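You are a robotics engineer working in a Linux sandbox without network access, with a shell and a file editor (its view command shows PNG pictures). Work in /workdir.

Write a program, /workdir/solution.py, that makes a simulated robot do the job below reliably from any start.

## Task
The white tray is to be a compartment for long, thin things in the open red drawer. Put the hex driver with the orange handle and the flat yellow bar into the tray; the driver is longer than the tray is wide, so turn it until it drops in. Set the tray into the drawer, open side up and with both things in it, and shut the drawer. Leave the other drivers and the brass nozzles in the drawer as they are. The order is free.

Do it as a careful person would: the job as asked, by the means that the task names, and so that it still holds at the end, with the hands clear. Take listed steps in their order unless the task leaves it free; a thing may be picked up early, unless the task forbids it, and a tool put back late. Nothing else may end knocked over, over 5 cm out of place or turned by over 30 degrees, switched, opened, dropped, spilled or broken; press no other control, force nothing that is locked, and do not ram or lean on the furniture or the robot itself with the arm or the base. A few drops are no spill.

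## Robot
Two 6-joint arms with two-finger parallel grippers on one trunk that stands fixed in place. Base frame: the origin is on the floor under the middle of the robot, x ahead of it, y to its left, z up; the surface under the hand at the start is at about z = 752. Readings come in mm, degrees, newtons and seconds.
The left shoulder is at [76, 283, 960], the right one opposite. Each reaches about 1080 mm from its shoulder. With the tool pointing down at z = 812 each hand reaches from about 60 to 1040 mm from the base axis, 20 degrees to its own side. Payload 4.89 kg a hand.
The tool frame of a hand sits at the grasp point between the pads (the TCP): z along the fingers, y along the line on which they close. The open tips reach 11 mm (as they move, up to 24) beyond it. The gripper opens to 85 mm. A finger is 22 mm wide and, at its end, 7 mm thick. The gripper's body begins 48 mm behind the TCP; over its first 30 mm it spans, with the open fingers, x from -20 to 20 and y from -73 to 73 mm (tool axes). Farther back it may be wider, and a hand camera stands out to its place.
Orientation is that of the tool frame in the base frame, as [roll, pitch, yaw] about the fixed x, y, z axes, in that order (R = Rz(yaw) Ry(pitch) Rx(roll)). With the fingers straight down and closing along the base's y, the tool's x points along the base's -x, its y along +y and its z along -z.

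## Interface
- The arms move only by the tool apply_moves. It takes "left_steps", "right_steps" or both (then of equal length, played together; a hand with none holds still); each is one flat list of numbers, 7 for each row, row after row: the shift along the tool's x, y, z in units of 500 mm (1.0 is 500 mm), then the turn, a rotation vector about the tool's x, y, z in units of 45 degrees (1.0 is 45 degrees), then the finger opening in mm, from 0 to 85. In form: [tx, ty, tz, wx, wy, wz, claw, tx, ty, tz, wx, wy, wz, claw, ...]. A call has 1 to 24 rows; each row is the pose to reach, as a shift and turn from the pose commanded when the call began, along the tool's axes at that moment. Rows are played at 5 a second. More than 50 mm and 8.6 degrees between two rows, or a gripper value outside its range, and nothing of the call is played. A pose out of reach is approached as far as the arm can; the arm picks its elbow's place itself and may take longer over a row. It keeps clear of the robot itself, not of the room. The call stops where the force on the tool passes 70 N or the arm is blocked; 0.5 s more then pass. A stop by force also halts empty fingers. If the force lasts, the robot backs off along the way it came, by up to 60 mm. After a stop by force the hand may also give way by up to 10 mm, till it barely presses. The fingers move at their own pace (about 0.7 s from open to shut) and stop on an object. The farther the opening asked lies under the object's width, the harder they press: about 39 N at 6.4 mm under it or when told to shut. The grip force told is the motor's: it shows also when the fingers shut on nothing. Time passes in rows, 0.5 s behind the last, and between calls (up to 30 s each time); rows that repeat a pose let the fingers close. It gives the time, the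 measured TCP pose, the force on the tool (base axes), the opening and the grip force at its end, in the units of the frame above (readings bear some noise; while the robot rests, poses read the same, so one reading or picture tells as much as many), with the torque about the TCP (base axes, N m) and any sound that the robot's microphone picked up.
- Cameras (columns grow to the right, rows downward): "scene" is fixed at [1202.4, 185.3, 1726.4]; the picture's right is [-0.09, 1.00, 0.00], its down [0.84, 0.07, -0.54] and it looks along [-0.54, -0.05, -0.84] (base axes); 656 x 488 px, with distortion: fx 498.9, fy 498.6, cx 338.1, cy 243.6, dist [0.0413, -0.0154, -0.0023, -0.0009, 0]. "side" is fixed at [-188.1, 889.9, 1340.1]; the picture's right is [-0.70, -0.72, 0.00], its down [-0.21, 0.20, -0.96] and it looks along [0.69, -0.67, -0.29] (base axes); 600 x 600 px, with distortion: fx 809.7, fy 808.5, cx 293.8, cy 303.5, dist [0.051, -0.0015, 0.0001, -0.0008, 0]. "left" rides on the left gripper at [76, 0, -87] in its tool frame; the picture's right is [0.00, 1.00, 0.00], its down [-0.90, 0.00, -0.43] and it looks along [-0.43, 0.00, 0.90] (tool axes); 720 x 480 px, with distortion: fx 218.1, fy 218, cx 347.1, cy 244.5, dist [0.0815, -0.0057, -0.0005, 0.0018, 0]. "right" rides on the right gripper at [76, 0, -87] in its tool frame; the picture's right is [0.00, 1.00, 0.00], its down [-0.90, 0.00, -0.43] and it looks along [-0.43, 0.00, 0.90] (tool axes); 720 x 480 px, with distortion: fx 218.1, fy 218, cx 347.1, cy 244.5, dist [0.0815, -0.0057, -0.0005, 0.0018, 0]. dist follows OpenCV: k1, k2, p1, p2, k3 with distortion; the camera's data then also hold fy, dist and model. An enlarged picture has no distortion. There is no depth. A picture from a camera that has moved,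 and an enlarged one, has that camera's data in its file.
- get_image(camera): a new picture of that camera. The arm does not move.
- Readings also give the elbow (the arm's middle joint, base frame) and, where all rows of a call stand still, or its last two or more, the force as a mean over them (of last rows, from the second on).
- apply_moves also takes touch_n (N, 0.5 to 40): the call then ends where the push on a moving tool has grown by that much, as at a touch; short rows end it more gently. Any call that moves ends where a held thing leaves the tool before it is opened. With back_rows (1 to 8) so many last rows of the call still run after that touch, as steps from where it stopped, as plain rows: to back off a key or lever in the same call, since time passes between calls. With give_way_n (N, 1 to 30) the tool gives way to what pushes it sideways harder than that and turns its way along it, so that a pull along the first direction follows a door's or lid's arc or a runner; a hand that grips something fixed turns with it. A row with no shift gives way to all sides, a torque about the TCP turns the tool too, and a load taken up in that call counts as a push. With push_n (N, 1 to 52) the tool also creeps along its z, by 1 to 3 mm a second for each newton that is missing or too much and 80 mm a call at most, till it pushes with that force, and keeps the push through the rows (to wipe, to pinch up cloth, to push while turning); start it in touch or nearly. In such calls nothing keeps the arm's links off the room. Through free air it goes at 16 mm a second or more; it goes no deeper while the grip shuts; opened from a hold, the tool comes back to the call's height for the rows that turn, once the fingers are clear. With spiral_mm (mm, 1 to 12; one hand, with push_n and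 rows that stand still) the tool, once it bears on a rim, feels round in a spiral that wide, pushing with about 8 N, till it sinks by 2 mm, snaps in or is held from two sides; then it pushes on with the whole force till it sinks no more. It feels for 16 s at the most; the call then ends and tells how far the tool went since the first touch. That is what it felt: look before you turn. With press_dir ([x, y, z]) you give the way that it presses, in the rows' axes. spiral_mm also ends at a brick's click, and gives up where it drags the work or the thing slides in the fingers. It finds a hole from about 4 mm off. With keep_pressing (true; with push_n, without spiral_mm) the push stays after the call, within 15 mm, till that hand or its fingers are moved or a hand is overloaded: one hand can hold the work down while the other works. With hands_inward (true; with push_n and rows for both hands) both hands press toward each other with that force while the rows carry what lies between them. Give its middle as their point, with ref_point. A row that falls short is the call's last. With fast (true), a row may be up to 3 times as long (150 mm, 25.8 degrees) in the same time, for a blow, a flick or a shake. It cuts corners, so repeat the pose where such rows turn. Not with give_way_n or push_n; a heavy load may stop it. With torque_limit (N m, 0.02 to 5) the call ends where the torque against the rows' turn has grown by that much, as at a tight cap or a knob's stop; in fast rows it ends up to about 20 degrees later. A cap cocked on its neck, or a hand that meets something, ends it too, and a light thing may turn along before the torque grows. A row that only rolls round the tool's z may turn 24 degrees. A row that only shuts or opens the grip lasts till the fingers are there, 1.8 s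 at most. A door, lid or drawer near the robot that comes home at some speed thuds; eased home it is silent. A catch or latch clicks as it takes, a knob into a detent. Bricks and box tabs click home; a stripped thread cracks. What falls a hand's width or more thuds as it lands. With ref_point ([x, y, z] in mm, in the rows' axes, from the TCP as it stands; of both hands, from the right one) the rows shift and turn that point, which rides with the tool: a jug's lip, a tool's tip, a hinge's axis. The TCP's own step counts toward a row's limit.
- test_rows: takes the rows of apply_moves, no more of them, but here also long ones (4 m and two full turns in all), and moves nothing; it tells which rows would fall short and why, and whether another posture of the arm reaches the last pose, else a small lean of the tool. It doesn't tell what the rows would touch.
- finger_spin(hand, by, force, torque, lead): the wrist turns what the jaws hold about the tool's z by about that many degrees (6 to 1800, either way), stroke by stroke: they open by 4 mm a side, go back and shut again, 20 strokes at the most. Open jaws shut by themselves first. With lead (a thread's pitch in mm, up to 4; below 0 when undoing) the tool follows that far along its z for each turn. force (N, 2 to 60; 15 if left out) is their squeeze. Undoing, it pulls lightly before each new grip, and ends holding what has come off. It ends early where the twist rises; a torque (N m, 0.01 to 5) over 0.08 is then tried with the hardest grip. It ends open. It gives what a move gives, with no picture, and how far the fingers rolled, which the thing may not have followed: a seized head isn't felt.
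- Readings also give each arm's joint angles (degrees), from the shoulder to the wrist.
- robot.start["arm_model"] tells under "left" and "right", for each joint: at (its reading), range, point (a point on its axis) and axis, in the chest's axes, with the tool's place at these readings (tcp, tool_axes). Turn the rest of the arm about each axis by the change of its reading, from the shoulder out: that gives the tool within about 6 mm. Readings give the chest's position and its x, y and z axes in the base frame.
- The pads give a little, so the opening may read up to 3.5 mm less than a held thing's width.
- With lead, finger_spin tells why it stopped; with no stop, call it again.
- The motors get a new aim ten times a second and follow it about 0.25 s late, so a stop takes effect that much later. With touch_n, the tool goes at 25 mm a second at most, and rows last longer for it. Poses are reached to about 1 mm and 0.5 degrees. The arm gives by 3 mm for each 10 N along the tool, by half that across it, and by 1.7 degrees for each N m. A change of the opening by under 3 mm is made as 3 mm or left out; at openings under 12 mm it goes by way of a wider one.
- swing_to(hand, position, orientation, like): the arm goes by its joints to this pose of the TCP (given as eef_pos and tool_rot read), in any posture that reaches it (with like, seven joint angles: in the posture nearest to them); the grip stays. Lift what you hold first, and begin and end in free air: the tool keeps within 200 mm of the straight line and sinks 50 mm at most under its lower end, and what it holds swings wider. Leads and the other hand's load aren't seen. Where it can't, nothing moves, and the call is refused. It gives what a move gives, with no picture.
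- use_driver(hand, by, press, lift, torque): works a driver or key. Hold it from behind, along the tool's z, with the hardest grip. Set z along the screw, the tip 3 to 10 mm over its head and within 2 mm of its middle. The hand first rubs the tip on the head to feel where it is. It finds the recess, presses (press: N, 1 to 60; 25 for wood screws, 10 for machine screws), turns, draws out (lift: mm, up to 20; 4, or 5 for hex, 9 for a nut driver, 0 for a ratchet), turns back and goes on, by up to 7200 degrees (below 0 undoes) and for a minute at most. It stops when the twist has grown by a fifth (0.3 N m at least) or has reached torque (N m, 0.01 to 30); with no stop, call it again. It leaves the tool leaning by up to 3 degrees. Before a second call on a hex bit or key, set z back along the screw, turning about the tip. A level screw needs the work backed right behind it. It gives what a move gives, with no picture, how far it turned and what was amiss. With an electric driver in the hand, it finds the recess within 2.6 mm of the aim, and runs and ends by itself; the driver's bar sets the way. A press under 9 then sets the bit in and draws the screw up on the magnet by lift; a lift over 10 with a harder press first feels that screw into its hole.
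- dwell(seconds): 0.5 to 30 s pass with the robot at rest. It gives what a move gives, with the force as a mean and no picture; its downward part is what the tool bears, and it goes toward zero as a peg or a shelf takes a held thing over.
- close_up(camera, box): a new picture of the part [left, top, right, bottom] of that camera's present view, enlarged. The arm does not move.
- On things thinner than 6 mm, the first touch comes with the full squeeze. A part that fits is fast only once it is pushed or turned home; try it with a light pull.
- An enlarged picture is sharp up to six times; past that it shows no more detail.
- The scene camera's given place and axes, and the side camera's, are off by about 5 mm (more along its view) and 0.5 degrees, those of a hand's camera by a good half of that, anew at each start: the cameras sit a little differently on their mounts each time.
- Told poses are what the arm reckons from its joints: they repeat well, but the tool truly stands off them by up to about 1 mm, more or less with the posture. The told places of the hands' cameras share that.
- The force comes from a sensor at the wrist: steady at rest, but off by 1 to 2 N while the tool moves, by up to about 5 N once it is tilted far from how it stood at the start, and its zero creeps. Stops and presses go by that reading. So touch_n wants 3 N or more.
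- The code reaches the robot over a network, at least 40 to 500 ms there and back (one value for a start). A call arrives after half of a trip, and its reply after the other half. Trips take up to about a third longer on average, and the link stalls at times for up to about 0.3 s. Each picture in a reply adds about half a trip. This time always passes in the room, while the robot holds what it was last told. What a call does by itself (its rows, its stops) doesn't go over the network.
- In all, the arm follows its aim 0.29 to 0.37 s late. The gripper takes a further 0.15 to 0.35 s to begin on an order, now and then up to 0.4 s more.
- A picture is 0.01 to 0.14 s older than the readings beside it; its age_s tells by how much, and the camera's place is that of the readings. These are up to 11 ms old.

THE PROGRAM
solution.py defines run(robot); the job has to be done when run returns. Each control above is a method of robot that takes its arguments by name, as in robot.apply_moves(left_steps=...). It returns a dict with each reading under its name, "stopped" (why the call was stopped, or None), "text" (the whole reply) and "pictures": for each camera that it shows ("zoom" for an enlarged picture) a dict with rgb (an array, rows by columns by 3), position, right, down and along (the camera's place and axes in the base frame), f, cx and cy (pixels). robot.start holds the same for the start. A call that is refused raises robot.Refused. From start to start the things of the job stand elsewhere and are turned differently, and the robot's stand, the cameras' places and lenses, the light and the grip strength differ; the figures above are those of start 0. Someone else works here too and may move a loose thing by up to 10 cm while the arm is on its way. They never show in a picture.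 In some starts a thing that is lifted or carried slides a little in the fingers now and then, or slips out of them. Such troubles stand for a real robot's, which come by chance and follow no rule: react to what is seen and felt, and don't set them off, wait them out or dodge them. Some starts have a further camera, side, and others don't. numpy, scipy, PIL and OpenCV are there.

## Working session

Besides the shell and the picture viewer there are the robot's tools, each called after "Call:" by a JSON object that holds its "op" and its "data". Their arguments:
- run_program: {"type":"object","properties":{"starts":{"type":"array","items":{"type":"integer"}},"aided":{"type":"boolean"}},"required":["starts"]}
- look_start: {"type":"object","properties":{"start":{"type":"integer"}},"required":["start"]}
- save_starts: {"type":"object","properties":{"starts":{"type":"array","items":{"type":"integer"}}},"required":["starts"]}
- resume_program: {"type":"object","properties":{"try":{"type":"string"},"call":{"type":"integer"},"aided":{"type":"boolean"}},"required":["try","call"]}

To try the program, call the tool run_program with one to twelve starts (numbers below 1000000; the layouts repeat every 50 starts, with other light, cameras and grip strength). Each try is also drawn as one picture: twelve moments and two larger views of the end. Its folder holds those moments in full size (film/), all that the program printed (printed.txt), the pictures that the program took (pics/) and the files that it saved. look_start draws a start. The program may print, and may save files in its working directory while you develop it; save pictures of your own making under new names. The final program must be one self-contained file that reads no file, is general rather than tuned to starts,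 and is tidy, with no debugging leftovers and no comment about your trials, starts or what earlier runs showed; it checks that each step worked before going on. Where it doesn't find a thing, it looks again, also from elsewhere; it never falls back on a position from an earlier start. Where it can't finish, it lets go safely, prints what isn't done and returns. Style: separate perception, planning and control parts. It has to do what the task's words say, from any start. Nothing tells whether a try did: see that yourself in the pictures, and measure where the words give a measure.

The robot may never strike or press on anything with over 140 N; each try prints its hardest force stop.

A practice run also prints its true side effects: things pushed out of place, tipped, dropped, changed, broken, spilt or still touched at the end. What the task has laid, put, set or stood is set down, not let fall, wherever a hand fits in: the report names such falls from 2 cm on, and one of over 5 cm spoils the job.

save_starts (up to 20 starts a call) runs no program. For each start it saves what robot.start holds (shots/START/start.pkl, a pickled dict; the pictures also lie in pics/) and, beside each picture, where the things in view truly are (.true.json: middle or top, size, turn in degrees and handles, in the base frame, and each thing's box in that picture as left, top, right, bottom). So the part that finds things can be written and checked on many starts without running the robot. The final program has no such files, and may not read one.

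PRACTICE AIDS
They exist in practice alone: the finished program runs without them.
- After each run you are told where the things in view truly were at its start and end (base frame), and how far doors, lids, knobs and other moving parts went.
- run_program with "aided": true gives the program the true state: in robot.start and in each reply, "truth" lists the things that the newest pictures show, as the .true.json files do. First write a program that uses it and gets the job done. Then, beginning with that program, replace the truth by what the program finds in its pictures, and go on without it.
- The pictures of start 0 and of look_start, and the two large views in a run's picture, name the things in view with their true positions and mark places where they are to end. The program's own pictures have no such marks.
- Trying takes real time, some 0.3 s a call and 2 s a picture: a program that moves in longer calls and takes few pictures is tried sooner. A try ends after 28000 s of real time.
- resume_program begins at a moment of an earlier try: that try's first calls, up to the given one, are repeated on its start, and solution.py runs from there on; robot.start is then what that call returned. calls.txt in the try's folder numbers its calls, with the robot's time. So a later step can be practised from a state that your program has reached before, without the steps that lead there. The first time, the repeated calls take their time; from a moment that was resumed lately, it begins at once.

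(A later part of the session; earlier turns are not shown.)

```bash
cd /workdir; cat > summ.py <<'E'
import json,glob,pickle,sys
import numpy as np
for s in range(50):
    try: st=pickle.load(open(f'shots/{s}/start.pkl','rb'))
    except: continue
    th={}
    for f in sorted(glob.glob(f'shots/{s}/pics/*.true.json')):
        for t in json.load(open(f))['things']:
            th[(t['name'],tuple(t.get('centre',t.get('top'))))]=t
    print('== start',s,list(st['pictures']), 'L',st['left_eef_pos'],'R',st['right_eef_pos'],'chest',st['chest position'], 'scene',st['pictures']['scene']['position'])
    noz=[]
    for (n,c),t in sorted(th.items()):
        if n=='brass nozzle': noz.append((int(c[0]),int(c[1]))); continue
        if n=='white sorting tray': continue
        print('   ',n,c,t.get('size'),t.get('yaw'),t.get('now',''),t.get('axis',''),t.get('handles',''))
    print('    noz',noz)
E
python3 summ.py
```

```text
== start 0 ['scene', 'right', 'left', 'side'] L [564.3, 344.5, 1135.4] R [462.8, -105.0, 1164.4] chest [-0.0, 0.0, 960.1] scene [1202.4  185.3 1726.4]
    hex driver (456.0, 137.0, 762.0) [154.0, 19.0, 20.0] -78.0   
    hex driver (647.0, 132.0, 762.0) [154.0, 19.0, 20.0] -77.0   
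    hex driver (1020.0, 121.0, 910.0) [154.0, 19.0, 20.0] 95.0   
    inside of the third island drawer (594.0, 17.0, 752.0) [484.0, 374.0] -90.0   
    sorting tray (859.0, 187.0, 911.0) [170.0, 120.0, 22.0] -91.0   
    test bar (748.0, 88.0, 905.0) [110.0, 16.0, 10.0] 90.0   
    third island drawer (536.0, 17.0, 784.0) None None 300.0 [-1.0, 0.0, 0.0] [[386.0, 17.0, 730.0]]
    noz [(547, -157), (548, -193), (548, -103), (548, -10), (549, -64)]
== start 1 ['scene', 'right', 'left', 'side'] L [580.4, 326.2, 1184.1] R [574.5, -219.1, 1106.2] chest [0.1, -0.1, 960.2] scene [ 499.1  789.2 1542.4]
    hex driver (834.0, 417.0, 910.0) [154.0, 19.0, 20.0] 178.0   
    inside of the third island drawer (594.0, 17.0, 752.0) [484.0, 374.0] -90.0   
    printed cube (895.0, 310.0, 914.0) [28.0, 28.0, 28.0] 0.0   
    sorting tray (759.0, 224.0, 911.0) [170.0, 120.0, 22.0] 166.0   
    test bar (899.0, -219.0, 905.0) [110.0, 16.0, 10.0] -116.0   
    third island drawer (536.0, 17.0, 784.0) None None 300.0 [-1.0, 0.0, 0.0] [[386.0, 17.0, 730.0]]
    noz [(547, -157), (548, -193), (548, -103), (548, -10), (549, -64)]
== start 2 ['scene', 'right', 'left', 'side'] L [453.1, 140.7, 1188.2] R [520.8, -207.7, 1102.5] chest [0.0, 0.0, 960.2] scene [1161.3   -7.5 1637.6]
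    hex driver (406.0, 87.0, 762.0) [154.0, 19.0, 20.0] -78.0   
    hex driver (597.0, 82.0, 762.0) [154.0, 19.0, 20.0] -77.0   
    hex driver (841.0, 134.0, 910.0) [154.0, 19.0, 20.0] -16.0   
    inside of the third island drawer (544.0, -33.0, 752.0) [484.0, 374.0] -90.0   
    sorting tray (803.0, -8.0, 911.0) [170.0, 120.0, 22.0] 172.0   
    test bar (824.0, -269.0, 905.0) [110.0, 16.0, 10.0] -159.0   
    third island drawer (486.0, -33.0, 784.0) None None 300.0 [-1.0, 0.0, 0.0] [[336.0, -33.0, 730.0]]
    noz [(497, -207), (498, -243), (498, -153), (498, -60), (499, -114)]
== start 3 ['scene', 'right', 'left', 'side'] L [531.1, 179.6, 1170.6] R [512.0, -227.0, 1143.3] chest [-0.1, 0.0, 960.1] scene [1185.6  -27.9 1698.5]
    hex driver (406.0, 87.0, 762.0) [154.0, 19.0, 20.0] -78.0   
    hex driver (597.0, 82.0, 762.0) [154.0, 19.0, 20.0] -77.0   
    hex driver (729.0, 203.0, 910.0) [154.0, 19.0, 20.0] 75.0   
    inside of the third island drawer (544.0, -33.0, 752.0) [484.0, 374.0] -90.0   
    sorting tray (908.0, -34.0, 911.0) [170.0, 120.0, 22.0] -125.0   
    test bar (692.0, -287.0, 905.0) [110.0, 16.0, 10.0] 85.0   
    third island drawer (486.0, -33.0, 784.0) None None 300.0 [-1.0, 0.0, 0.0] [[336.0, -33.0, 730.0]]
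    noz [(497, -207), (498, -243), (498, -153), (498, -60), (499, -114)]
== start 4 ['scene', 'right', 'left', 'side'] L [630.0, 258.1, 1098.5] R [513.2, -225.3, 1204.5] chest [-0.0, -0.0, 960.0] scene [1118.9 -258.7 1647.9]
    hex driver (456.0, 137.0, 762.0) [154.0, 19.0, 20.0] -78.0   
    hex driver (647.0, 132.0, 762.0) [154.0, 19.0, 20.0] -77.0   
    hex driver (766.0, 288.0, 910.0) [154.0, 19.0, 20.0] 0.0   
    inside of the third island drawer (594.0, 17.0, 752.0) [484.0, 374.0] -90.0   
    sorting tray (842.0, 24.0, 911.0) [170.0, 120.0, 22.0] -19.0   
    test bar (844.0, -167.0, 905.0) [110.0, 16.0, 10.0] 166.0   
    third island drawer (536.0, 17.0, 784.0) None None 300.0 [-1.0, 0.0, 0.0] [[386.0, 17.0, 730.0]]
    noz [(548, -193), (548, -10)]
== start 5 ['scene', 'right', 'left', 'side'] L [517.4, 215.5, 1202.2] R [536.9, -251.3, 1107.3] chest [0.1, 0.1, 960.1] scene [1209.6   45.5 1678.3]
    hex driver (738.0, 225.0, 910.0) [154.0, 19.0, 20.0] -171.0   
    inside of the third island drawer (594.0, -83.0, 752.0) [484.0, 374.0] -90.0   
    sorting tray (927.0, 27.0, 911.0) [170.0, 120.0, 22.0] -146.0   
    test bar (837.0, -429.0, 905.0) [110.0, 16.0, 10.0] 32.0   
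    third island drawer (536.0, -83.0, 784.0) None None 300.0 [-1.0, 0.0, 0.0] [[386.0, -83.0, 730.0]]
    noz [(547, -257), (548, -293), (548, -203), (548, -110), (549, -164)]
== start 6 ['scene', 'right', 'left', 'side'] L [480.0, 288.8, 1207.5] R [538.2, -157.3, 1148.6] chest [0.0, 0.1, 959.9] scene [1085.3  367.5 1663. ]
    hex driver (719.0, 183.0, 910.0) [154.0, 19.0, 20.0] -2.0   
    inside of the third island drawer (544.0, 117.0, 752.0) [484.0, 374.0] -90.0   
    sorting tray (727.0, 52.0, 911.0) [170.0, 120.0, 22.0] 37.0   
    test bar (885.0, -172.0, 905.0) [110.0, 16.0, 10.0] 28.0   
    third island drawer (486.0, 117.0, 784.0) None None 300.0 [-1.0, 0.0, 0.0] [[336.0, 117.0, 730.0]]
    noz [(497, -57), (498, -93), (498, -3), (499, 36)]
== start 7 ['scene', 'right', 'left', 'side'] L [360.2, 658.4, 1117.9] R [538.9, -155.3, 1122.7] chest [0.0, 0.0, 960.0] scene [1324.   576.2 1638. ]
    hex driver (861.0, 385.0, 910.0) [154.0, 19.0, 20.0] 48.0   
    inside of the third island drawer (594.0, 17.0, 752.0) [484.0, 374.0] -90.0   
    sorting tray (808.0, 221.0, 911.0) [170.0, 120.0, 22.0] 14.0   
    test bar (906.0, -49.0, 905.0) [110.0, 16.0, 10.0] 160.0   
    third island drawer (536.0, 17.0, 784.0) None None 300.0 [-1.0, 0.0, 0.0] [[386.0, 17.0, 730.0]]
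    noz [(547, -157), (548, -193), (548, -103), (548, -10), (549, -64)]
== start 8 ['scene', 'right', 'left', 'side'] L [547.4, 120.2, 1117.4] R [594.4, -389.5, 1116.8] chest [0.1, 0.2, 960.0] scene [1192.4  -50.9 1689.6]
    hex driver (406.0, 37.0, 762.0) [154.0, 19.0, 20.0] -78.0   
    hex driver (597.0, 32.0, 762.0) [154.0, 19.0, 20.0] -77.0   
    hex driver (689.0, 94.0, 910.0) [154.0, 19.0, 20.0] -118.0   
    inside of the third island drawer (544.0, -83.0, 752.0) [484.0, 374.0] -90.0   
    printed cube (878.0, 210.0, 914.0) [28.0, 28.0, 28.0] 0.0   
    sorting tray (925.0, -45.0, 911.0) [170.0, 120.0, 22.0] 138.0   
    test bar (746.0, -154.0, 905.0) [110.0, 16.0, 10.0] -70.0   
    third island drawer (486.0, -83.0, 784.0) None None 300.0 [-1.0, 0.0, 0.0] [[336.0, -83.0, 730.0]]
    white printer gantry (1008.0, -475.0, 1232.0) None None -0.0 [0.0, 0.0, 1.0] 
    white printer model dial (965.0, -325.0, 940.0) None None -0.0 [1.0, 0.0, 0.0] [[963.0, -325.0, 940.0]]
    noz [(497, -257), (498, -293), (498, -203), (498, -110), (499, -164)]
== start 9 ['scene', 'right', 'left', 'side'] L [622.9, 340.7, 1153.2] R [594.1, -273.0, 1142.8] chest [0.2, -0.0, 960.0] scene [ 430.7  754.1 1519.6]
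    hex driver (820.0, 318.0, 910.0) [154.0, 19.0, 20.0] -1.0   
    inside of the third island drawer (594.0, -33.0, 752.0) [484.0, 374.0] -90.0   
    printed cube (980.0, 295.0, 914.0) [28.0, 28.0, 28.0] 0.0   
    sorting tray (988.0, 26.0, 911.0) [170.0, 120.0, 22.0] -13.0   
    test bar (1045.0, -111.0, 905.0) [110.0, 16.0, 10.0] 174.0   
    third island drawer (536.0, -33.0, 784.0) None None 300.0 [-1.0, 0.0, 0.0] [[386.0, -33.0, 730.0]]
    noz [(547, -207), (548, -243), (548, -153), (548, -60), (549, -114)]
== start 10 ['scene', 'right', 'left', 'side'] L [521.1, 204.6, 1190.0] R [531.4, -179.4, 1179.9] chest [-0.1, -0.0, 960.0] scene [1679.6 1008.4 1983.1]
    hex driver (506.0, 87.0, 762.0) [154.0, 19.0, 20.0] -78.0   
    hex driver (871.0, 290.0, 910.0) [154.0, 19.0, 20.0] -42.0   
    inside of the third island drawer (644.0, -33.0, 752.0) [484.0, 374.0] -90.0   
    sorting tray (1030.0, -13.0, 911.0) [170.0, 120.0, 22.0] 92.0   
    test bar (811.0, -152.0, 905.0) [110.0, 16.0, 10.0] 98.0   
    third island drawer (586.0, -33.0, 784.0) None None 300.0 [-1.0, 0.0, 0.0] [[436.0, -33.0, 730.0]]
    noz [(597, -207), (598, -243), (598, -153), (598, -60), (599, -114)]
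== start 11 ['scene', 'right', 'left', 'side'] L [516.6, 217.1, 1197.2] R [655.2, -291.0, 1102.6] chest [0.0, -0.2, 960.0] scene [ 393.4 1014.4 1846.8]
    hex driver (857.0, 376.0, 910.0) [154.0, 19.0, 20.0] -52.0   
    inside of the third island drawer (594.0, -33.0, 752.0) [484.0, 374.0] -90.0   
    sorting tray (1001.0, 72.0, 911.0) [170.0, 120.0, 22.0] -86.0   
    test bar (812.0, -88.0, 905.0) [110.0, 16.0, 10.0] 160.0   
    third island drawer (536.0, -33.0, 784.0) None None 300.0 [-1.0, 0.0, 0.0] [[386.0, -33.0, 730.0]]
    white printer bed carriage (1073.0, -425.0, 1021.0) None None -0.0 [1.0, 0.0, 0.0] 
    white printer build plate (1073.0, -425.0, 1057.0) [184.0, 209.0, 4.0] -90.0   
    white printer gantry (1058.0, -425.0, 1232.0) None None -0.0 [0.0, 0.0, 1.0] 
    white printer model dial (1015.0, -275.0, 940.0) None None -0.0 [1.0, 0.0, 0.0] [[1013.0, -275.0, 940.0]]
    white printer print head (1055.0, -425.0, 1249.0) None None 0.0 [0.0, -1.0, 0.0] 
    noz [(547, -207), (548, -243), (548, -153), (548, -60), (549, -114)]
== start 12 ['scene', 'right', 'left', 'side'] L [449.1, 152.9, 1204.6] R [562.6, -228.1, 1131.8] chest [-0.1, 0.1, 960.0] scene [1328.1  286.4 1565.1]
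    hex driver (506.0, 137.0, 762.0) [154.0, 19.0, 20.0] -78.0   
    hex driver (849.0, 193.0, 910.0) [154.0, 19.0, 20.0] -64.0   
    inside of the third island drawer (644.0, 17.0, 752.0) [484.0, 374.0] -90.0   
    sorting tray (1011.0, 71.0, 911.0) [170.0, 120.0, 22.0] 75.0   
    test bar (803.0, -222.0, 905.0) [110.0, 16.0, 10.0] -95.0   
    third island drawer (586.0, 17.0, 784.0) None None 300.0 [-1.0, 0.0, 0.0] [[436.0, 17.0, 730.0]]
    noz [(597, -157), (598, -193), (598, -103), (598, -10), (599, -64)]
== start 13 ['scene', 'right', 'left', 'side'] L [386.1, 631.2, 1113.9] R [524.2, -197.1, 1119.5] chest [-0.0, -0.1, 960.2] scene [ 257.4  605.9 1812.2]
    hex driver (874.0, 393.0, 910.0) [154.0, 19.0, 20.0] -133.0   
    inside of the third island drawer (594.0, -33.0, 752.0) [484.0, 374.0] -90.0   
    sorting tray (873.0, 33.0, 911.0) [170.0, 120.0, 22.0] -26.0   
    test bar (805.0, -121.0, 905.0) [110.0, 16.0, 10.0] 46.0   
    third island drawer (536.0, -33.0, 784.0) None None 300.0 [-1.0, 0.0, 0.0] [[386.0, -33.0, 730.0]]
    noz [(547, -207), (548, -243), (548, -153), (548, -60), (549, -114)]
== start 14 ['scene', 'right', 'left', 'side'] L [571.4, 322.7, 1139.9] R [511.8, -227.9, 1173.8] chest [-0.1, 0.1, 960.0] scene [1433.9   30.  2022.4]
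    hex driver (456.0, 87.0, 762.0) [154.0, 19.0, 20.0] -78.0   
    hex driver (647.0, 82.0, 762.0) [154.0, 19.0, 20.0] -77.0   
    hex driver (771.0, 233.0, 910.0) [154.0, 19.0, 20.0] 9.0   
    inside of the third island drawer (594.0, -33.0, 752.0) [484.0, 374.0] -90.0   
    sorting tray (871.0, 24.0, 911.0) [170.0, 120.0, 22.0] 53.0   
    test bar (1025.0, 42.0, 905.0) [110.0, 16.0, 10.0] 107.0   
    third island drawer (536.0, -33.0, 784.0) None None 300.0 [-1.0, 0.0, 0.0] [[386.0, -33.0, 730.0]]
    noz [(547, -207), (548, -243), (548, -153), (548, -60), (549, -114)]
== start 15 ['scene', 'right', 'left', 'side'] L [537.7, 157.9, 1166.1] R [549.0, -362.5, 1112.8] chest [0.2, -0.1, 959.8] scene [ 392.9  631.2 1421.3]
    hex driver (547.0, 82.0, 762.0) [154.0, 19.0, 20.0] -77.0   
    hex driver (641.0, 134.0, 910.0) [154.0, 19.0, 20.0] 178.0   
    inside of the third island drawer (494.0, -33.0, 752.0) [484.0, 374.0] -90.0   
    printed cube (880.0, 205.0, 914.0) [28.0, 28.0, 28.0] 0.0   
    sorting tray (794.0, -12.0, 911.0) [170.0, 120.0, 22.0] -155.0   
    test bar (799.0, -326.0, 905.0) [110.0, 16.0, 10.0] -167.0   
    third island drawer (436.0, -33.0, 784.0) None None 300.0 [-1.0, 0.0, 0.0] [[286.0, -33.0, 730.0]]
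    white printer bed carriage (973.0, -425.0, 1021.0) None None -0.0 [1.0, 0.0, 0.0] 
    white printer build plate (973.0, -425.0, 1057.0) [184.0, 209.0, 4.0] -90.0   
    white printer gantry (958.0, -425.0, 1232.0) None None -0.0 [0.0, 0.0, 1.0] 
    white printer model dial (915.0, -275.0, 940.0) None None -0.0 [1.0, 0.0, 0.0] [[913.0, -275.0, 940.0]]
    white printer print head (955.0, -425.0, 1249.0) None None 0.0 [0.0, -1.0, 0.0] 
    noz [(447, -207), (448, -243), (448, -153)]
== start 16 ['scene', 'right', 'left', 'side'] L [524.6, 198.2, 1189.9] R [517.9, -213.8, 1195.7] chest [0.1, 0.0, 960.0] scene [1232.   460.1 1655.1]
    hex driver (456.0, 87.0, 762.0) [154.0, 19.0, 20.0] -78.0   
    hex driver (749.0, 294.0, 910.0) [154.0, 19.0, 20.0] 52.0   
    inside of the third island drawer (594.0, -33.0, 752.0) [484.0, 374.0] -90.0   
    sorting tray (982.0, -62.0, 911.0) [170.0, 120.0, 22.0] 21.0   
    test bar (726.0, -186.0, 905.0) [110.0, 16.0, 10.0] -19.0   
    third island drawer (536.0, -33.0, 784.0) None None 300.0 [-1.0, 0.0, 0.0] [[386.0, -33.0, 730.0]]
    noz [(547, -207), (548, -243), (548, -153), (549, -114)]
== start 17 ['scene', 'right', 'left', 'side'] L [536.0, 162.8, 1171.9] R [501.0, -251.0, 1196.0] chest [0.0, 0.1, 959.8] scene [1086.   392.1 1579.9]
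    hex driver (406.0, 87.0, 762.0) [154.0, 19.0, 20.0] -78.0   
    hex driver (597.0, 82.0, 762.0) [154.0, 19.0, 20.0] -77.0   
    hex driver (944.0, 99.0, 910.0) [154.0, 19.0, 20.0] -66.0   
    inside of the third island drawer (544.0, -33.0, 752.0) [484.0, 374.0] -90.0   
    sorting tray (748.0, 62.0, 911.0) [170.0, 120.0, 22.0] 164.0   
    test bar (774.0, -301.0, 905.0) [110.0, 16.0, 10.0] -21.0   
    third island drawer (486.0, -33.0, 784.0) None None 300.0 [-1.0, 0.0, 0.0] [[336.0, -33.0, 730.0]]
    noz [(497, -207), (498, -243), (498, -153)]
== start 18 ['scene', 'right', 'left', 'side'] L [505.4, 241.8, 1152.7] R [537.8, -157.5, 1099.0] chest [0.0, -0.2, 959.8] scene [1287.5   63.7 1694.7]
    hex driver (456.0, 87.0, 762.0) [154.0, 19.0, 20.0] -78.0   
    hex driver (647.0, 82.0, 762.0) [154.0, 19.0, 20.0] -77.0   
    hex driver (845.0, 409.0, 910.0) [154.0, 19.0, 20.0] -64.0   
    inside of the third island drawer (594.0, -33.0, 752.0) [484.0, 374.0] -90.0   
    sorting tray (780.0, -12.0, 911.0) [170.0, 120.0, 22.0] -100.0   
    test bar (914.0, -223.0, 905.0) [110.0, 16.0, 10.0] 139.0   
    third island drawer (536.0, -33.0, 784.0) None None 300.0 [-1.0, 0.0, 0.0] [[386.0, -33.0, 730.0]]
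    noz [(547, -207), (548, -243), (548, -153), (548, -60), (549, -114)]
== start 19 ['scene', 'right', 'left', 'side'] L [565.4, 242.4, 1123.5] R [520.9, -207.8, 1142.8] chest [0.1, 0.2, 960.0] scene [1368.6 -138.5 1962.2]
    hex driver (456.0, 87.0, 762.0) [154.0, 19.0, 20.0] -78.0   
    hex driver (647.0, 82.0, 762.0) [154.0, 19.0, 20.0] -77.0   
    hex driver (781.0, 380.0, 910.0) [154.0, 19.0, 20.0] 6.0   
    inside of the third island drawer (594.0, -33.0, 752.0) [484.0, 374.0] -90.0   
    sorting tray (772.0, 204.0, 911.0) [170.0, 120.0, 22.0] -31.0   
    test bar (794.0, -66.0, 905.0) [110.0, 16.0, 10.0] -100.0   
    third island drawer (536.0, -33.0, 784.0) None None 300.0 [-1.0, 0.0, 0.0] [[386.0, -33.0, 730.0]]
    noz [(547, -207), (548, -243), (548, -153), (548, -60), (549, -114)]
== start 20 ['scene', 'right', 'left', 'side'] L [489.1, 274.5, 1150.9] R [528.0, -187.8, 1176.8] chest [0.0, -0.1, 959.8] scene [1064.3  480.2 1656.3]
    hex driver (306.0, 137.0, 762.0) [154.0, 19.0, 20.0] -78.0   
    hex driver (497.0, 132.0, 762.0) [154.0, 19.0, 20.0] -77.0   
    hex driver (964.0, 209.0, 910.0) [154.0, 19.0, 20.0] -171.0   
    inside of the third island drawer (444.0, 17.0, 752.0) [484.0, 374.0] -90.0   
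    sorting tray (845.0, 29.0, 911.0) [170.0, 120.0, 22.0] -3.0   
    test bar (680.0, -218.0, 905.0) [110.0, 16.0, 10.0] 38.0   
    third island drawer (386.0, 17.0, 784.0) None None 300.0 [-1.0, 0.0, 0.0] [[236.0, 17.0, 730.0]]
    white printer gantry (908.0, -375.0, 1232.0) None None -0.0 [0.0, 0.0, 1.0] 
    white printer model dial (865.0, -225.0, 940.0) None None -0.0 [1.0, 0.0, 0.0] [[863.0, -225.0, 940.0]]
    noz [(397, -157), (398, -193), (398, -103)]
== start 21 ['scene', 'right', 'left', 'side'] L [516.8, 216.5, 1201.7] R [516.9, -217.9, 1193.6] chest [-0.2, -0.0, 960.1] scene [1225.6  677.6 1553.2]
    hex driver (965.0, 394.0, 910.0) [154.0, 19.0, 20.0] -67.0   
    inside of the third island drawer (644.0, -33.0, 752.0) [484.0, 374.0] -90.0   
    sorting tray (967.0, 14.0, 911.0) [170.0, 120.0, 22.0] 76.0   
    test bar (816.0, -50.0, 905.0) [110.0, 16.0, 10.0] 112.0   
    third island drawer (586.0, -33.0, 784.0) None None 300.0 [-1.0, 0.0, 0.0] [[436.0, -33.0, 730.0]]
    noz [(597, -207), (598, -243), (598, -153)]
== start 22 ['scene', 'right', 'left', 'side'] L [567.9, 215.4, 1157.9] R [507.0, -238.5, 1153.5] chest [-0.2, 0.0, 960.0] scene [1158.1  316.2 1644.9]
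    hex driver (597.0, 32.0, 762.0) [154.0, 19.0, 20.0] -77.0   
    hex driver (815.0, 152.0, 910.0) [154.0, 19.0, 20.0] -5.0   
    inside of the third island drawer (544.0, -83.0, 752.0) [484.0, 374.0] -90.0   
    sorting tray (914.0, -36.0, 911.0) [170.0, 120.0, 22.0] 53.0   
    test bar (778.0, -197.0, 905.0) [110.0, 16.0, 10.0] -135.0   
    third island drawer (486.0, -83.0, 784.0) None None 300.0 [-1.0, 0.0, 0.0] [[336.0, -83.0, 730.0]]
    noz [(497, -257), (498, -293), (498, -203), (498, -110), (499, -164)]
== start 23 ['scene', 'right', 'left', 'side'] L [546.2, 127.7, 1101.9] R [647.8, -401.7, 1126.8] chest [-0.1, -0.1, 959.9] scene [1297.   306.4 1535. ]
    hex driver (506.0, 37.0, 762.0) [154.0, 19.0, 20.0] -78.0   
    hex driver (697.0, 32.0, 762.0) [154.0, 19.0, 20.0] -77.0   
    hex driver (820.0, -31.0, 910.0) [154.0, 19.0, 20.0] 3.0   
    inside of the third island drawer (644.0, -83.0, 752.0) [484.0, 374.0] -90.0   
    sorting tray (1006.0, 54.0, 911.0) [170.0, 120.0, 22.0] 106.0   
    test bar (823.0, -99.0, 905.0) [110.0, 16.0, 10.0] -15.0   
    third island drawer (586.0, -83.0, 784.0) None None 300.0 [-1.0, 0.0, 0.0] [[436.0, -83.0, 730.0]]
    noz [(597, -257), (598, -293), (598, -203), (598, -110), (599, -164)]
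== start 24 ['scene', 'right', 'left', 'side'] L [566.8, 258.6, 1191.2] R [521.1, -206.5, 1171.2] chest [0.0, 0.2, 960.3] scene [1178.4  394.3 1552.1]
    hex driver (597.0, 132.0, 762.0) [154.0, 19.0, 20.0] -77.0   
    hex driver (716.0, 189.0, 910.0) [154.0, 19.0, 20.0] 30.0   
    inside of the third island drawer (544.0, 17.0, 752.0) [484.0, 374.0] -90.0   
    sorting tray (768.0, 28.0, 911.0) [170.0, 120.0, 22.0] 3.0   
    test bar (915.0, -231.0, 905.0) [110.0, 16.0, 10.0] 175.0   
    third island drawer (486.0, 17.0, 784.0) None None 300.0 [-1.0, 0.0, 0.0] [[336.0, 17.0, 730.0]]
    noz [(497, -157), (498, -193), (498, -103), (499, -64)]
== start 25 ['scene', 'right', 'left', 'side'] L [513.7, 224.8, 1193.8] R [584.0, -252.5, 1164.7] chest [-0.1, 0.0, 959.8] scene [ -70.6 1113.2 1745.6]
    hex driver (506.0, 137.0, 762.0) [154.0, 19.0, 20.0] -78.0   
    hex driver (817.0, -12.0, 910.0) [154.0, 19.0, 20.0] -76.0   
    inside of the third island drawer (644.0, 17.0, 752.0) [484.0, 374.0] -90.0   
    sorting tray (963.0, 13.0, 911.0) [170.0, 120.0, 22.0] 62.0   
    test bar (773.0, -325.0, 905.0) [110.0, 16.0, 10.0] -17.0   
    third island drawer (586.0, 17.0, 784.0) None None 300.0 [-1.0, 0.0, 0.0] [[436.0, 17.0, 730.0]]
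    noz [(597, -157), (598, -193), (598, -103), (599, -64)]
== start 26 ['scene', 'right', 'left', 'side'] L [511.9, 229.2, 1191.6] R [539.5, -151.2, 1153.0] chest [-0.0, 0.0, 960.0] scene [1088.6  505.6 1583.1]
    hex driver (547.0, 182.0, 762.0) [154.0, 19.0, 20.0] -77.0   
    hex driver (700.0, 377.0, 910.0) [154.0, 19.0, 20.0] -81.0   
    inside of the third island drawer (494.0, 67.0, 752.0) [484.0, 374.0] -90.0   
    sorting tray (706.0, 29.0, 911.0) [170.0, 120.0, 22.0] 84.0   
    test bar (798.0, -273.0, 905.0) [110.0, 16.0, 10.0] 70.0   
    third island drawer (436.0, 67.0, 784.0) None None 300.0 [-1.0, 0.0, 0.0] [[286.0, 67.0, 730.0]]
    white printer model dial (915.0, -175.0, 940.0) None None -0.0 [1.0, 0.0, 0.0] [[913.0, -175.0, 940.0]]
    noz [(447, -107), (448, -143), (448, -53), (448, 40), (449, -14)]
== start 27 ['scene', 'right', 'left', 'side'] L [578.5, 241.2, 1127.3] R [470.9, -303.3, 1181.3] chest [-0.0, 0.0, 960.0] scene [ 603.7 -812.3 1465.6]
    hex driver (456.0, 37.0, 762.0) [154.0, 19.0, 20.0] -78.0   
    hex driver (647.0, 32.0, 762.0) [154.0, 19.0, 20.0] -77.0   
    hex driver (816.0, 196.0, 910.0) [154.0, 19.0, 20.0] -134.0   
    inside of the third island drawer (594.0, -83.0, 752.0) [484.0, 374.0] -90.0   
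    sorting tray (957.0, -71.0, 911.0) [170.0, 120.0, 22.0] 125.0   
    test bar (746.0, -249.0, 905.0) [110.0, 16.0, 10.0] 41.0   
    third island drawer (536.0, -83.0, 784.0) None None 300.0 [-1.0, 0.0, 0.0] [[386.0, -83.0, 730.0]]
    noz [(547, -257), (548, -293), (548, -203)]
== start 28 ['scene', 'right', 'left', 'side'] L [458.4, 123.0, 1196.8] R [488.5, -349.0, 1185.5] chest [0.0, 0.0, 959.8] scene [1191.   470.8 1587.7]
    hex driver (727.0, 206.0, 910.0) [154.0, 19.0, 20.0] 119.0   
    inside of the third island drawer (494.0, -133.0, 752.0) [484.0, 374.0] -90.0   
    sorting tray (937.0, -151.0, 911.0) [170.0, 120.0, 22.0] 16.0   
    test bar (725.0, -209.0, 905.0) [110.0, 16.0, 10.0] 109.0   
    third island drawer (436.0, -133.0, 784.0) None None 300.0 [-1.0, 0.0, 0.0] [[286.0, -133.0, 730.0]]
    noz [(447, -307), (448, -343), (448, -253), (449, -214)]
== start 29 ['scene', 'right', 'left', 'side'] L [533.3, 172.0, 1113.7] R [549.3, -291.5, 1152.1] chest [0.0, -0.1, 959.7] scene [1167.8  178.6 1728.5]
    hex driver (406.0, 87.0, 762.0) [154.0, 19.0, 20.0] -78.0   
    hex driver (597.0, 82.0, 762.0) [154.0, 19.0, 20.0] -77.0   
    hex driver (783.0, 0.0, 910.0) [154.0, 19.0, 20.0] 71.0   
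    inside of the third island drawer (544.0, -33.0, 752.0) [484.0, 374.0] -90.0   
    sorting tray (913.0, 210.0, 911.0) [170.0, 120.0, 22.0] 147.0   
    test bar (805.0, -209.0, 905.0) [110.0, 16.0, 10.0] 98.0   
    third island drawer (486.0, -33.0, 784.0) None None 300.0 [-1.0, 0.0, 0.0] [[336.0, -33.0, 730.0]]
    noz [(497, -207), (498, -243), (498, -153), (498, -60), (499, -114)]
```

```bash
cd /workdir; mkdir -p v; python3 -c "
from PIL import Image
import pickle
for g in range(0,30,12):
    W=Image.new('RGB',(656*3,488*4))
    for i in range(12):
        if g+i>=30: break
        s=pickle.load(open(f'shots/{g+i}/start.pkl','rb'))
        W.paste(Image.fromarray(s['pictures']['scene']['rgb']),(656*(i%3),488*(i//3)))
    W.save(f'v/scene{g}.png')
"
```

```text
(no output)
```

View /workdir/v/scene0.png

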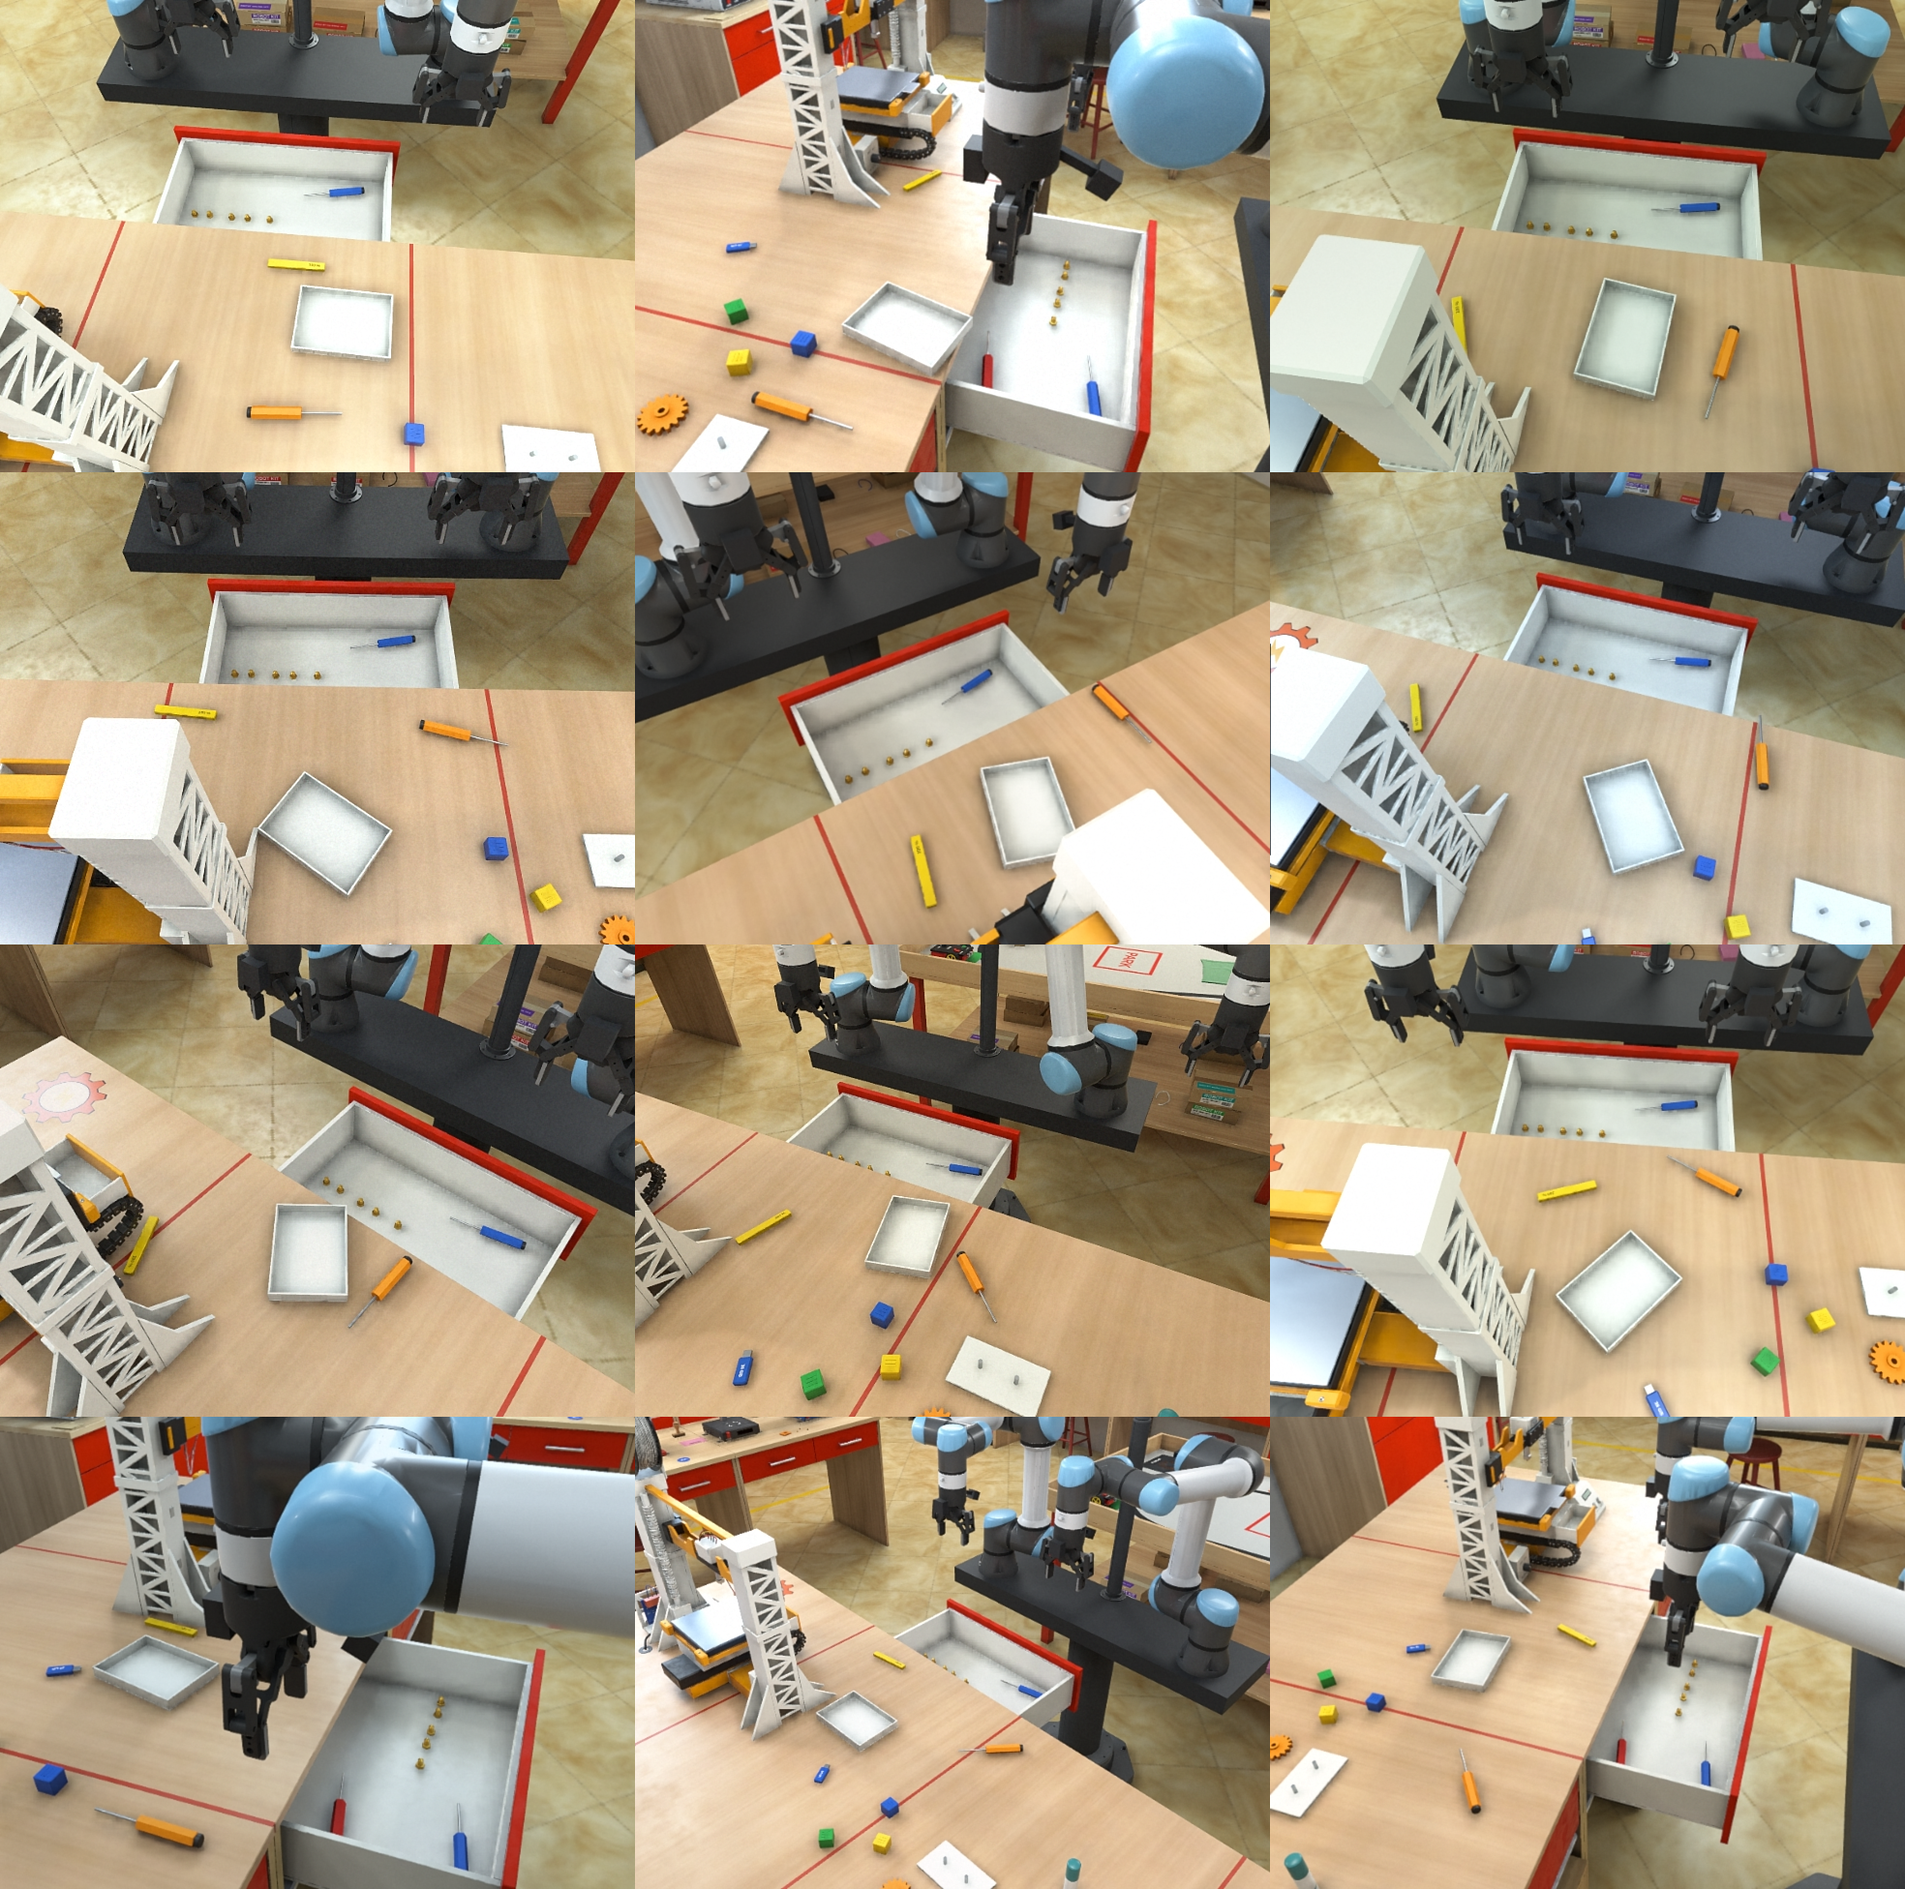

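View /workdir/v/scene12.png

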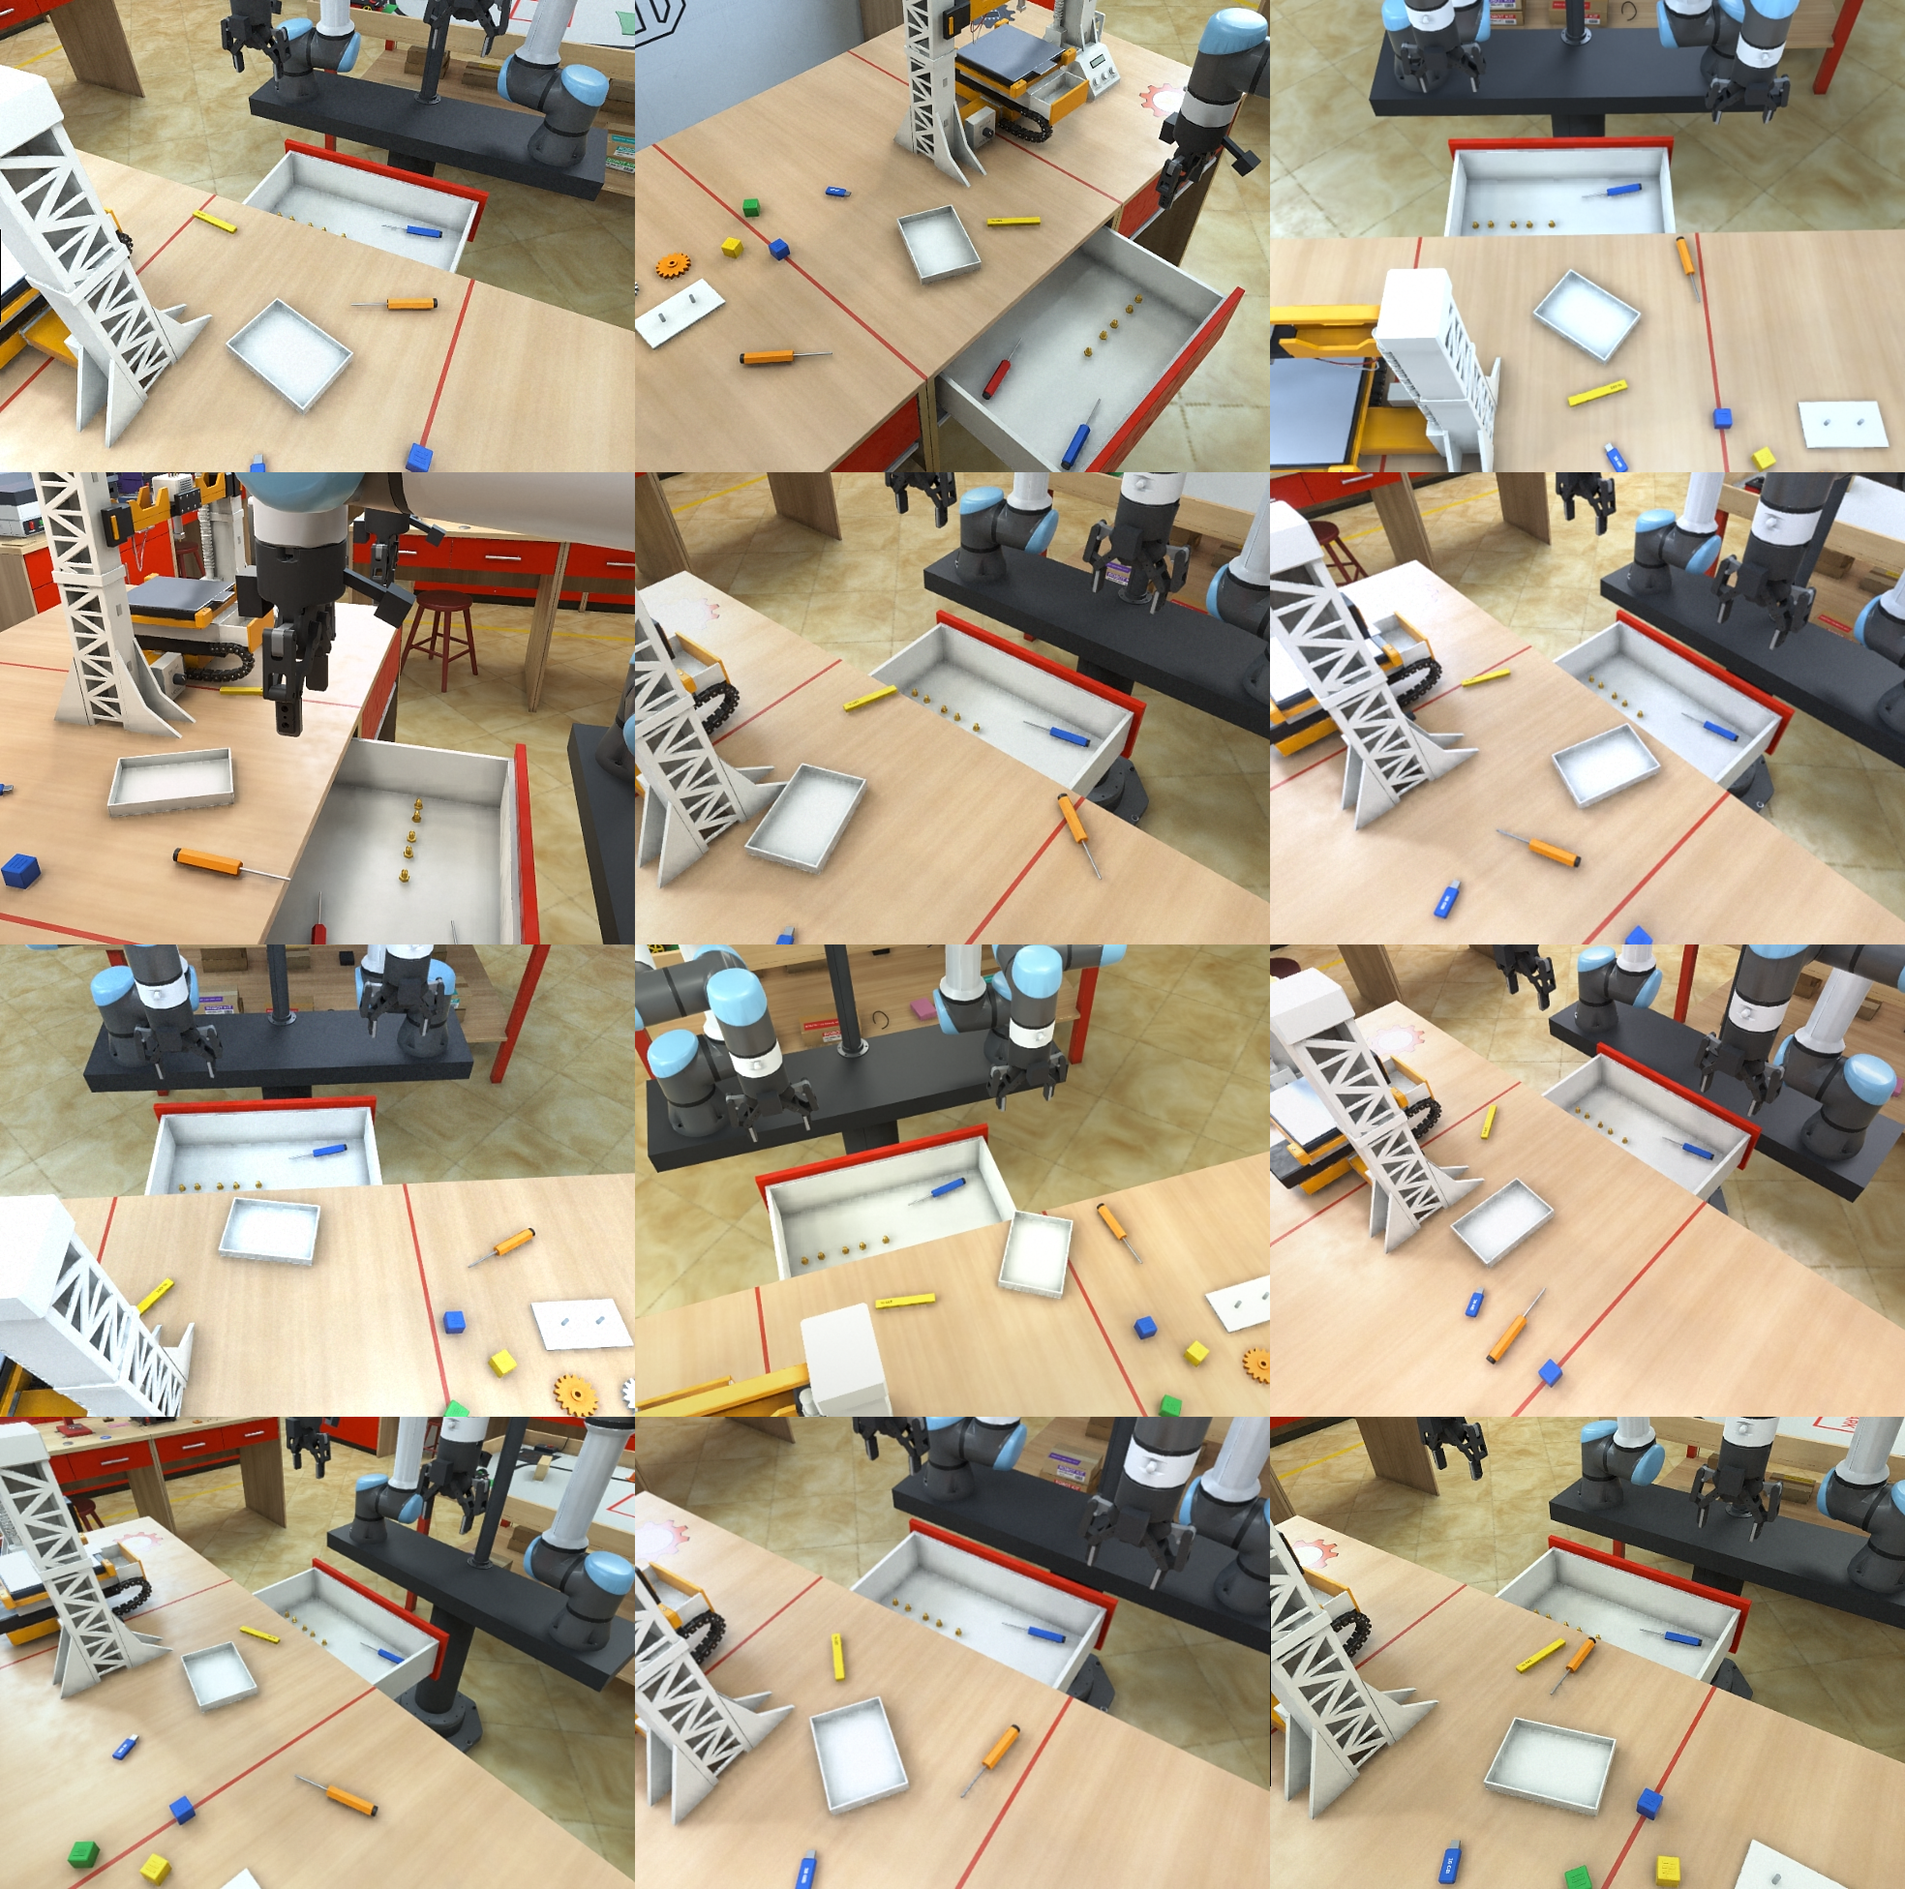

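```bash
cd /workdir; python3 -c "
from PIL import Image
import pickle
W=Image.new('RGB',(480*4,320*4))
for i,k in enumerate([1,5,8,9,10,11,15,17,18,20,23,26,28,29,14,19]):
    s=pickle.load(open(f'shots/{k}/start.pkl','rb'))
    W.paste(Image.fromarray(s['pictures']['right' if i%4 else 'left']['rgb']).resize((480,320)),(480*(i%4),320*(i//4)))
W.save(f'v/hand.png')
for k in range(30):
    s=pickle.load(open(f'shots/{k}/start.pkl','rb'))
    p=s['pictures']
    print(k,[ (c,p[c]['rgb'].shape[:2],p[c]['f'],p[c]['cx'],p[c]['cy'],p[c]['dist'][:2].tolist()) for c in ('scene','left')], s['left_tool_rot'],s['right_tool_rot'], s['left_finger_gap']) if k<6 else None
"
```

```text
0 [('scene', (488, 656), 498.9, 338.1, 243.6, [0.0413, -0.0154]), ('left', (480, 720), 218.1, 347.1, 244.5, [0.0815, -0.0057])] [180.0, 0.0, -180.0] [180.0, 0.1, 180.0] 85.3
1 [('scene', (488, 656), 561.2, 338.1, 243.6, [0.0413, -0.0154]), ('left', (480, 720), 218.1, 347.1, 244.5, [0.0815, -0.0057])] [-179.9, 0.1, -179.9] [180.0, 0.0, -180.0] 85.2
2 [('scene', (488, 656), 531.4, 338.1, 243.6, [0.0413, -0.0154]), ('left', (480, 720), 218.1, 347.1, 244.5, [0.0815, -0.0057])] [-180.0, 0.0, 180.0] [179.9, 0.1, 180.0] 85.3
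3 [('scene', (488, 656), 542.5, 338.1, 243.6, [0.0413, -0.0154]), ('left', (480, 720), 218.1, 347.1, 244.5, [0.0815, -0.0057])] [-179.9, 0.1, 180.0] [180.0, 0.0, 180.0] 85.1
4 [('scene', (488, 656), 516.4, 338.1, 243.6, [0.0413, -0.0154]), ('left', (480, 720), 218.1, 347.1, 244.5, [0.0815, -0.0057])] [180.0, 0.0, 180.0] [-180.0, 0.0, 180.0] 85.2
5 [('scene', (488, 656), 481.7, 338.1, 243.6, [0.0413, -0.0154]), ('left', (480, 720), 218.1, 347.1, 244.5, [0.0815, -0.0057])] [180.0, 0.0, -180.0] [-180.0, -0.1, 180.0] 85.1
```

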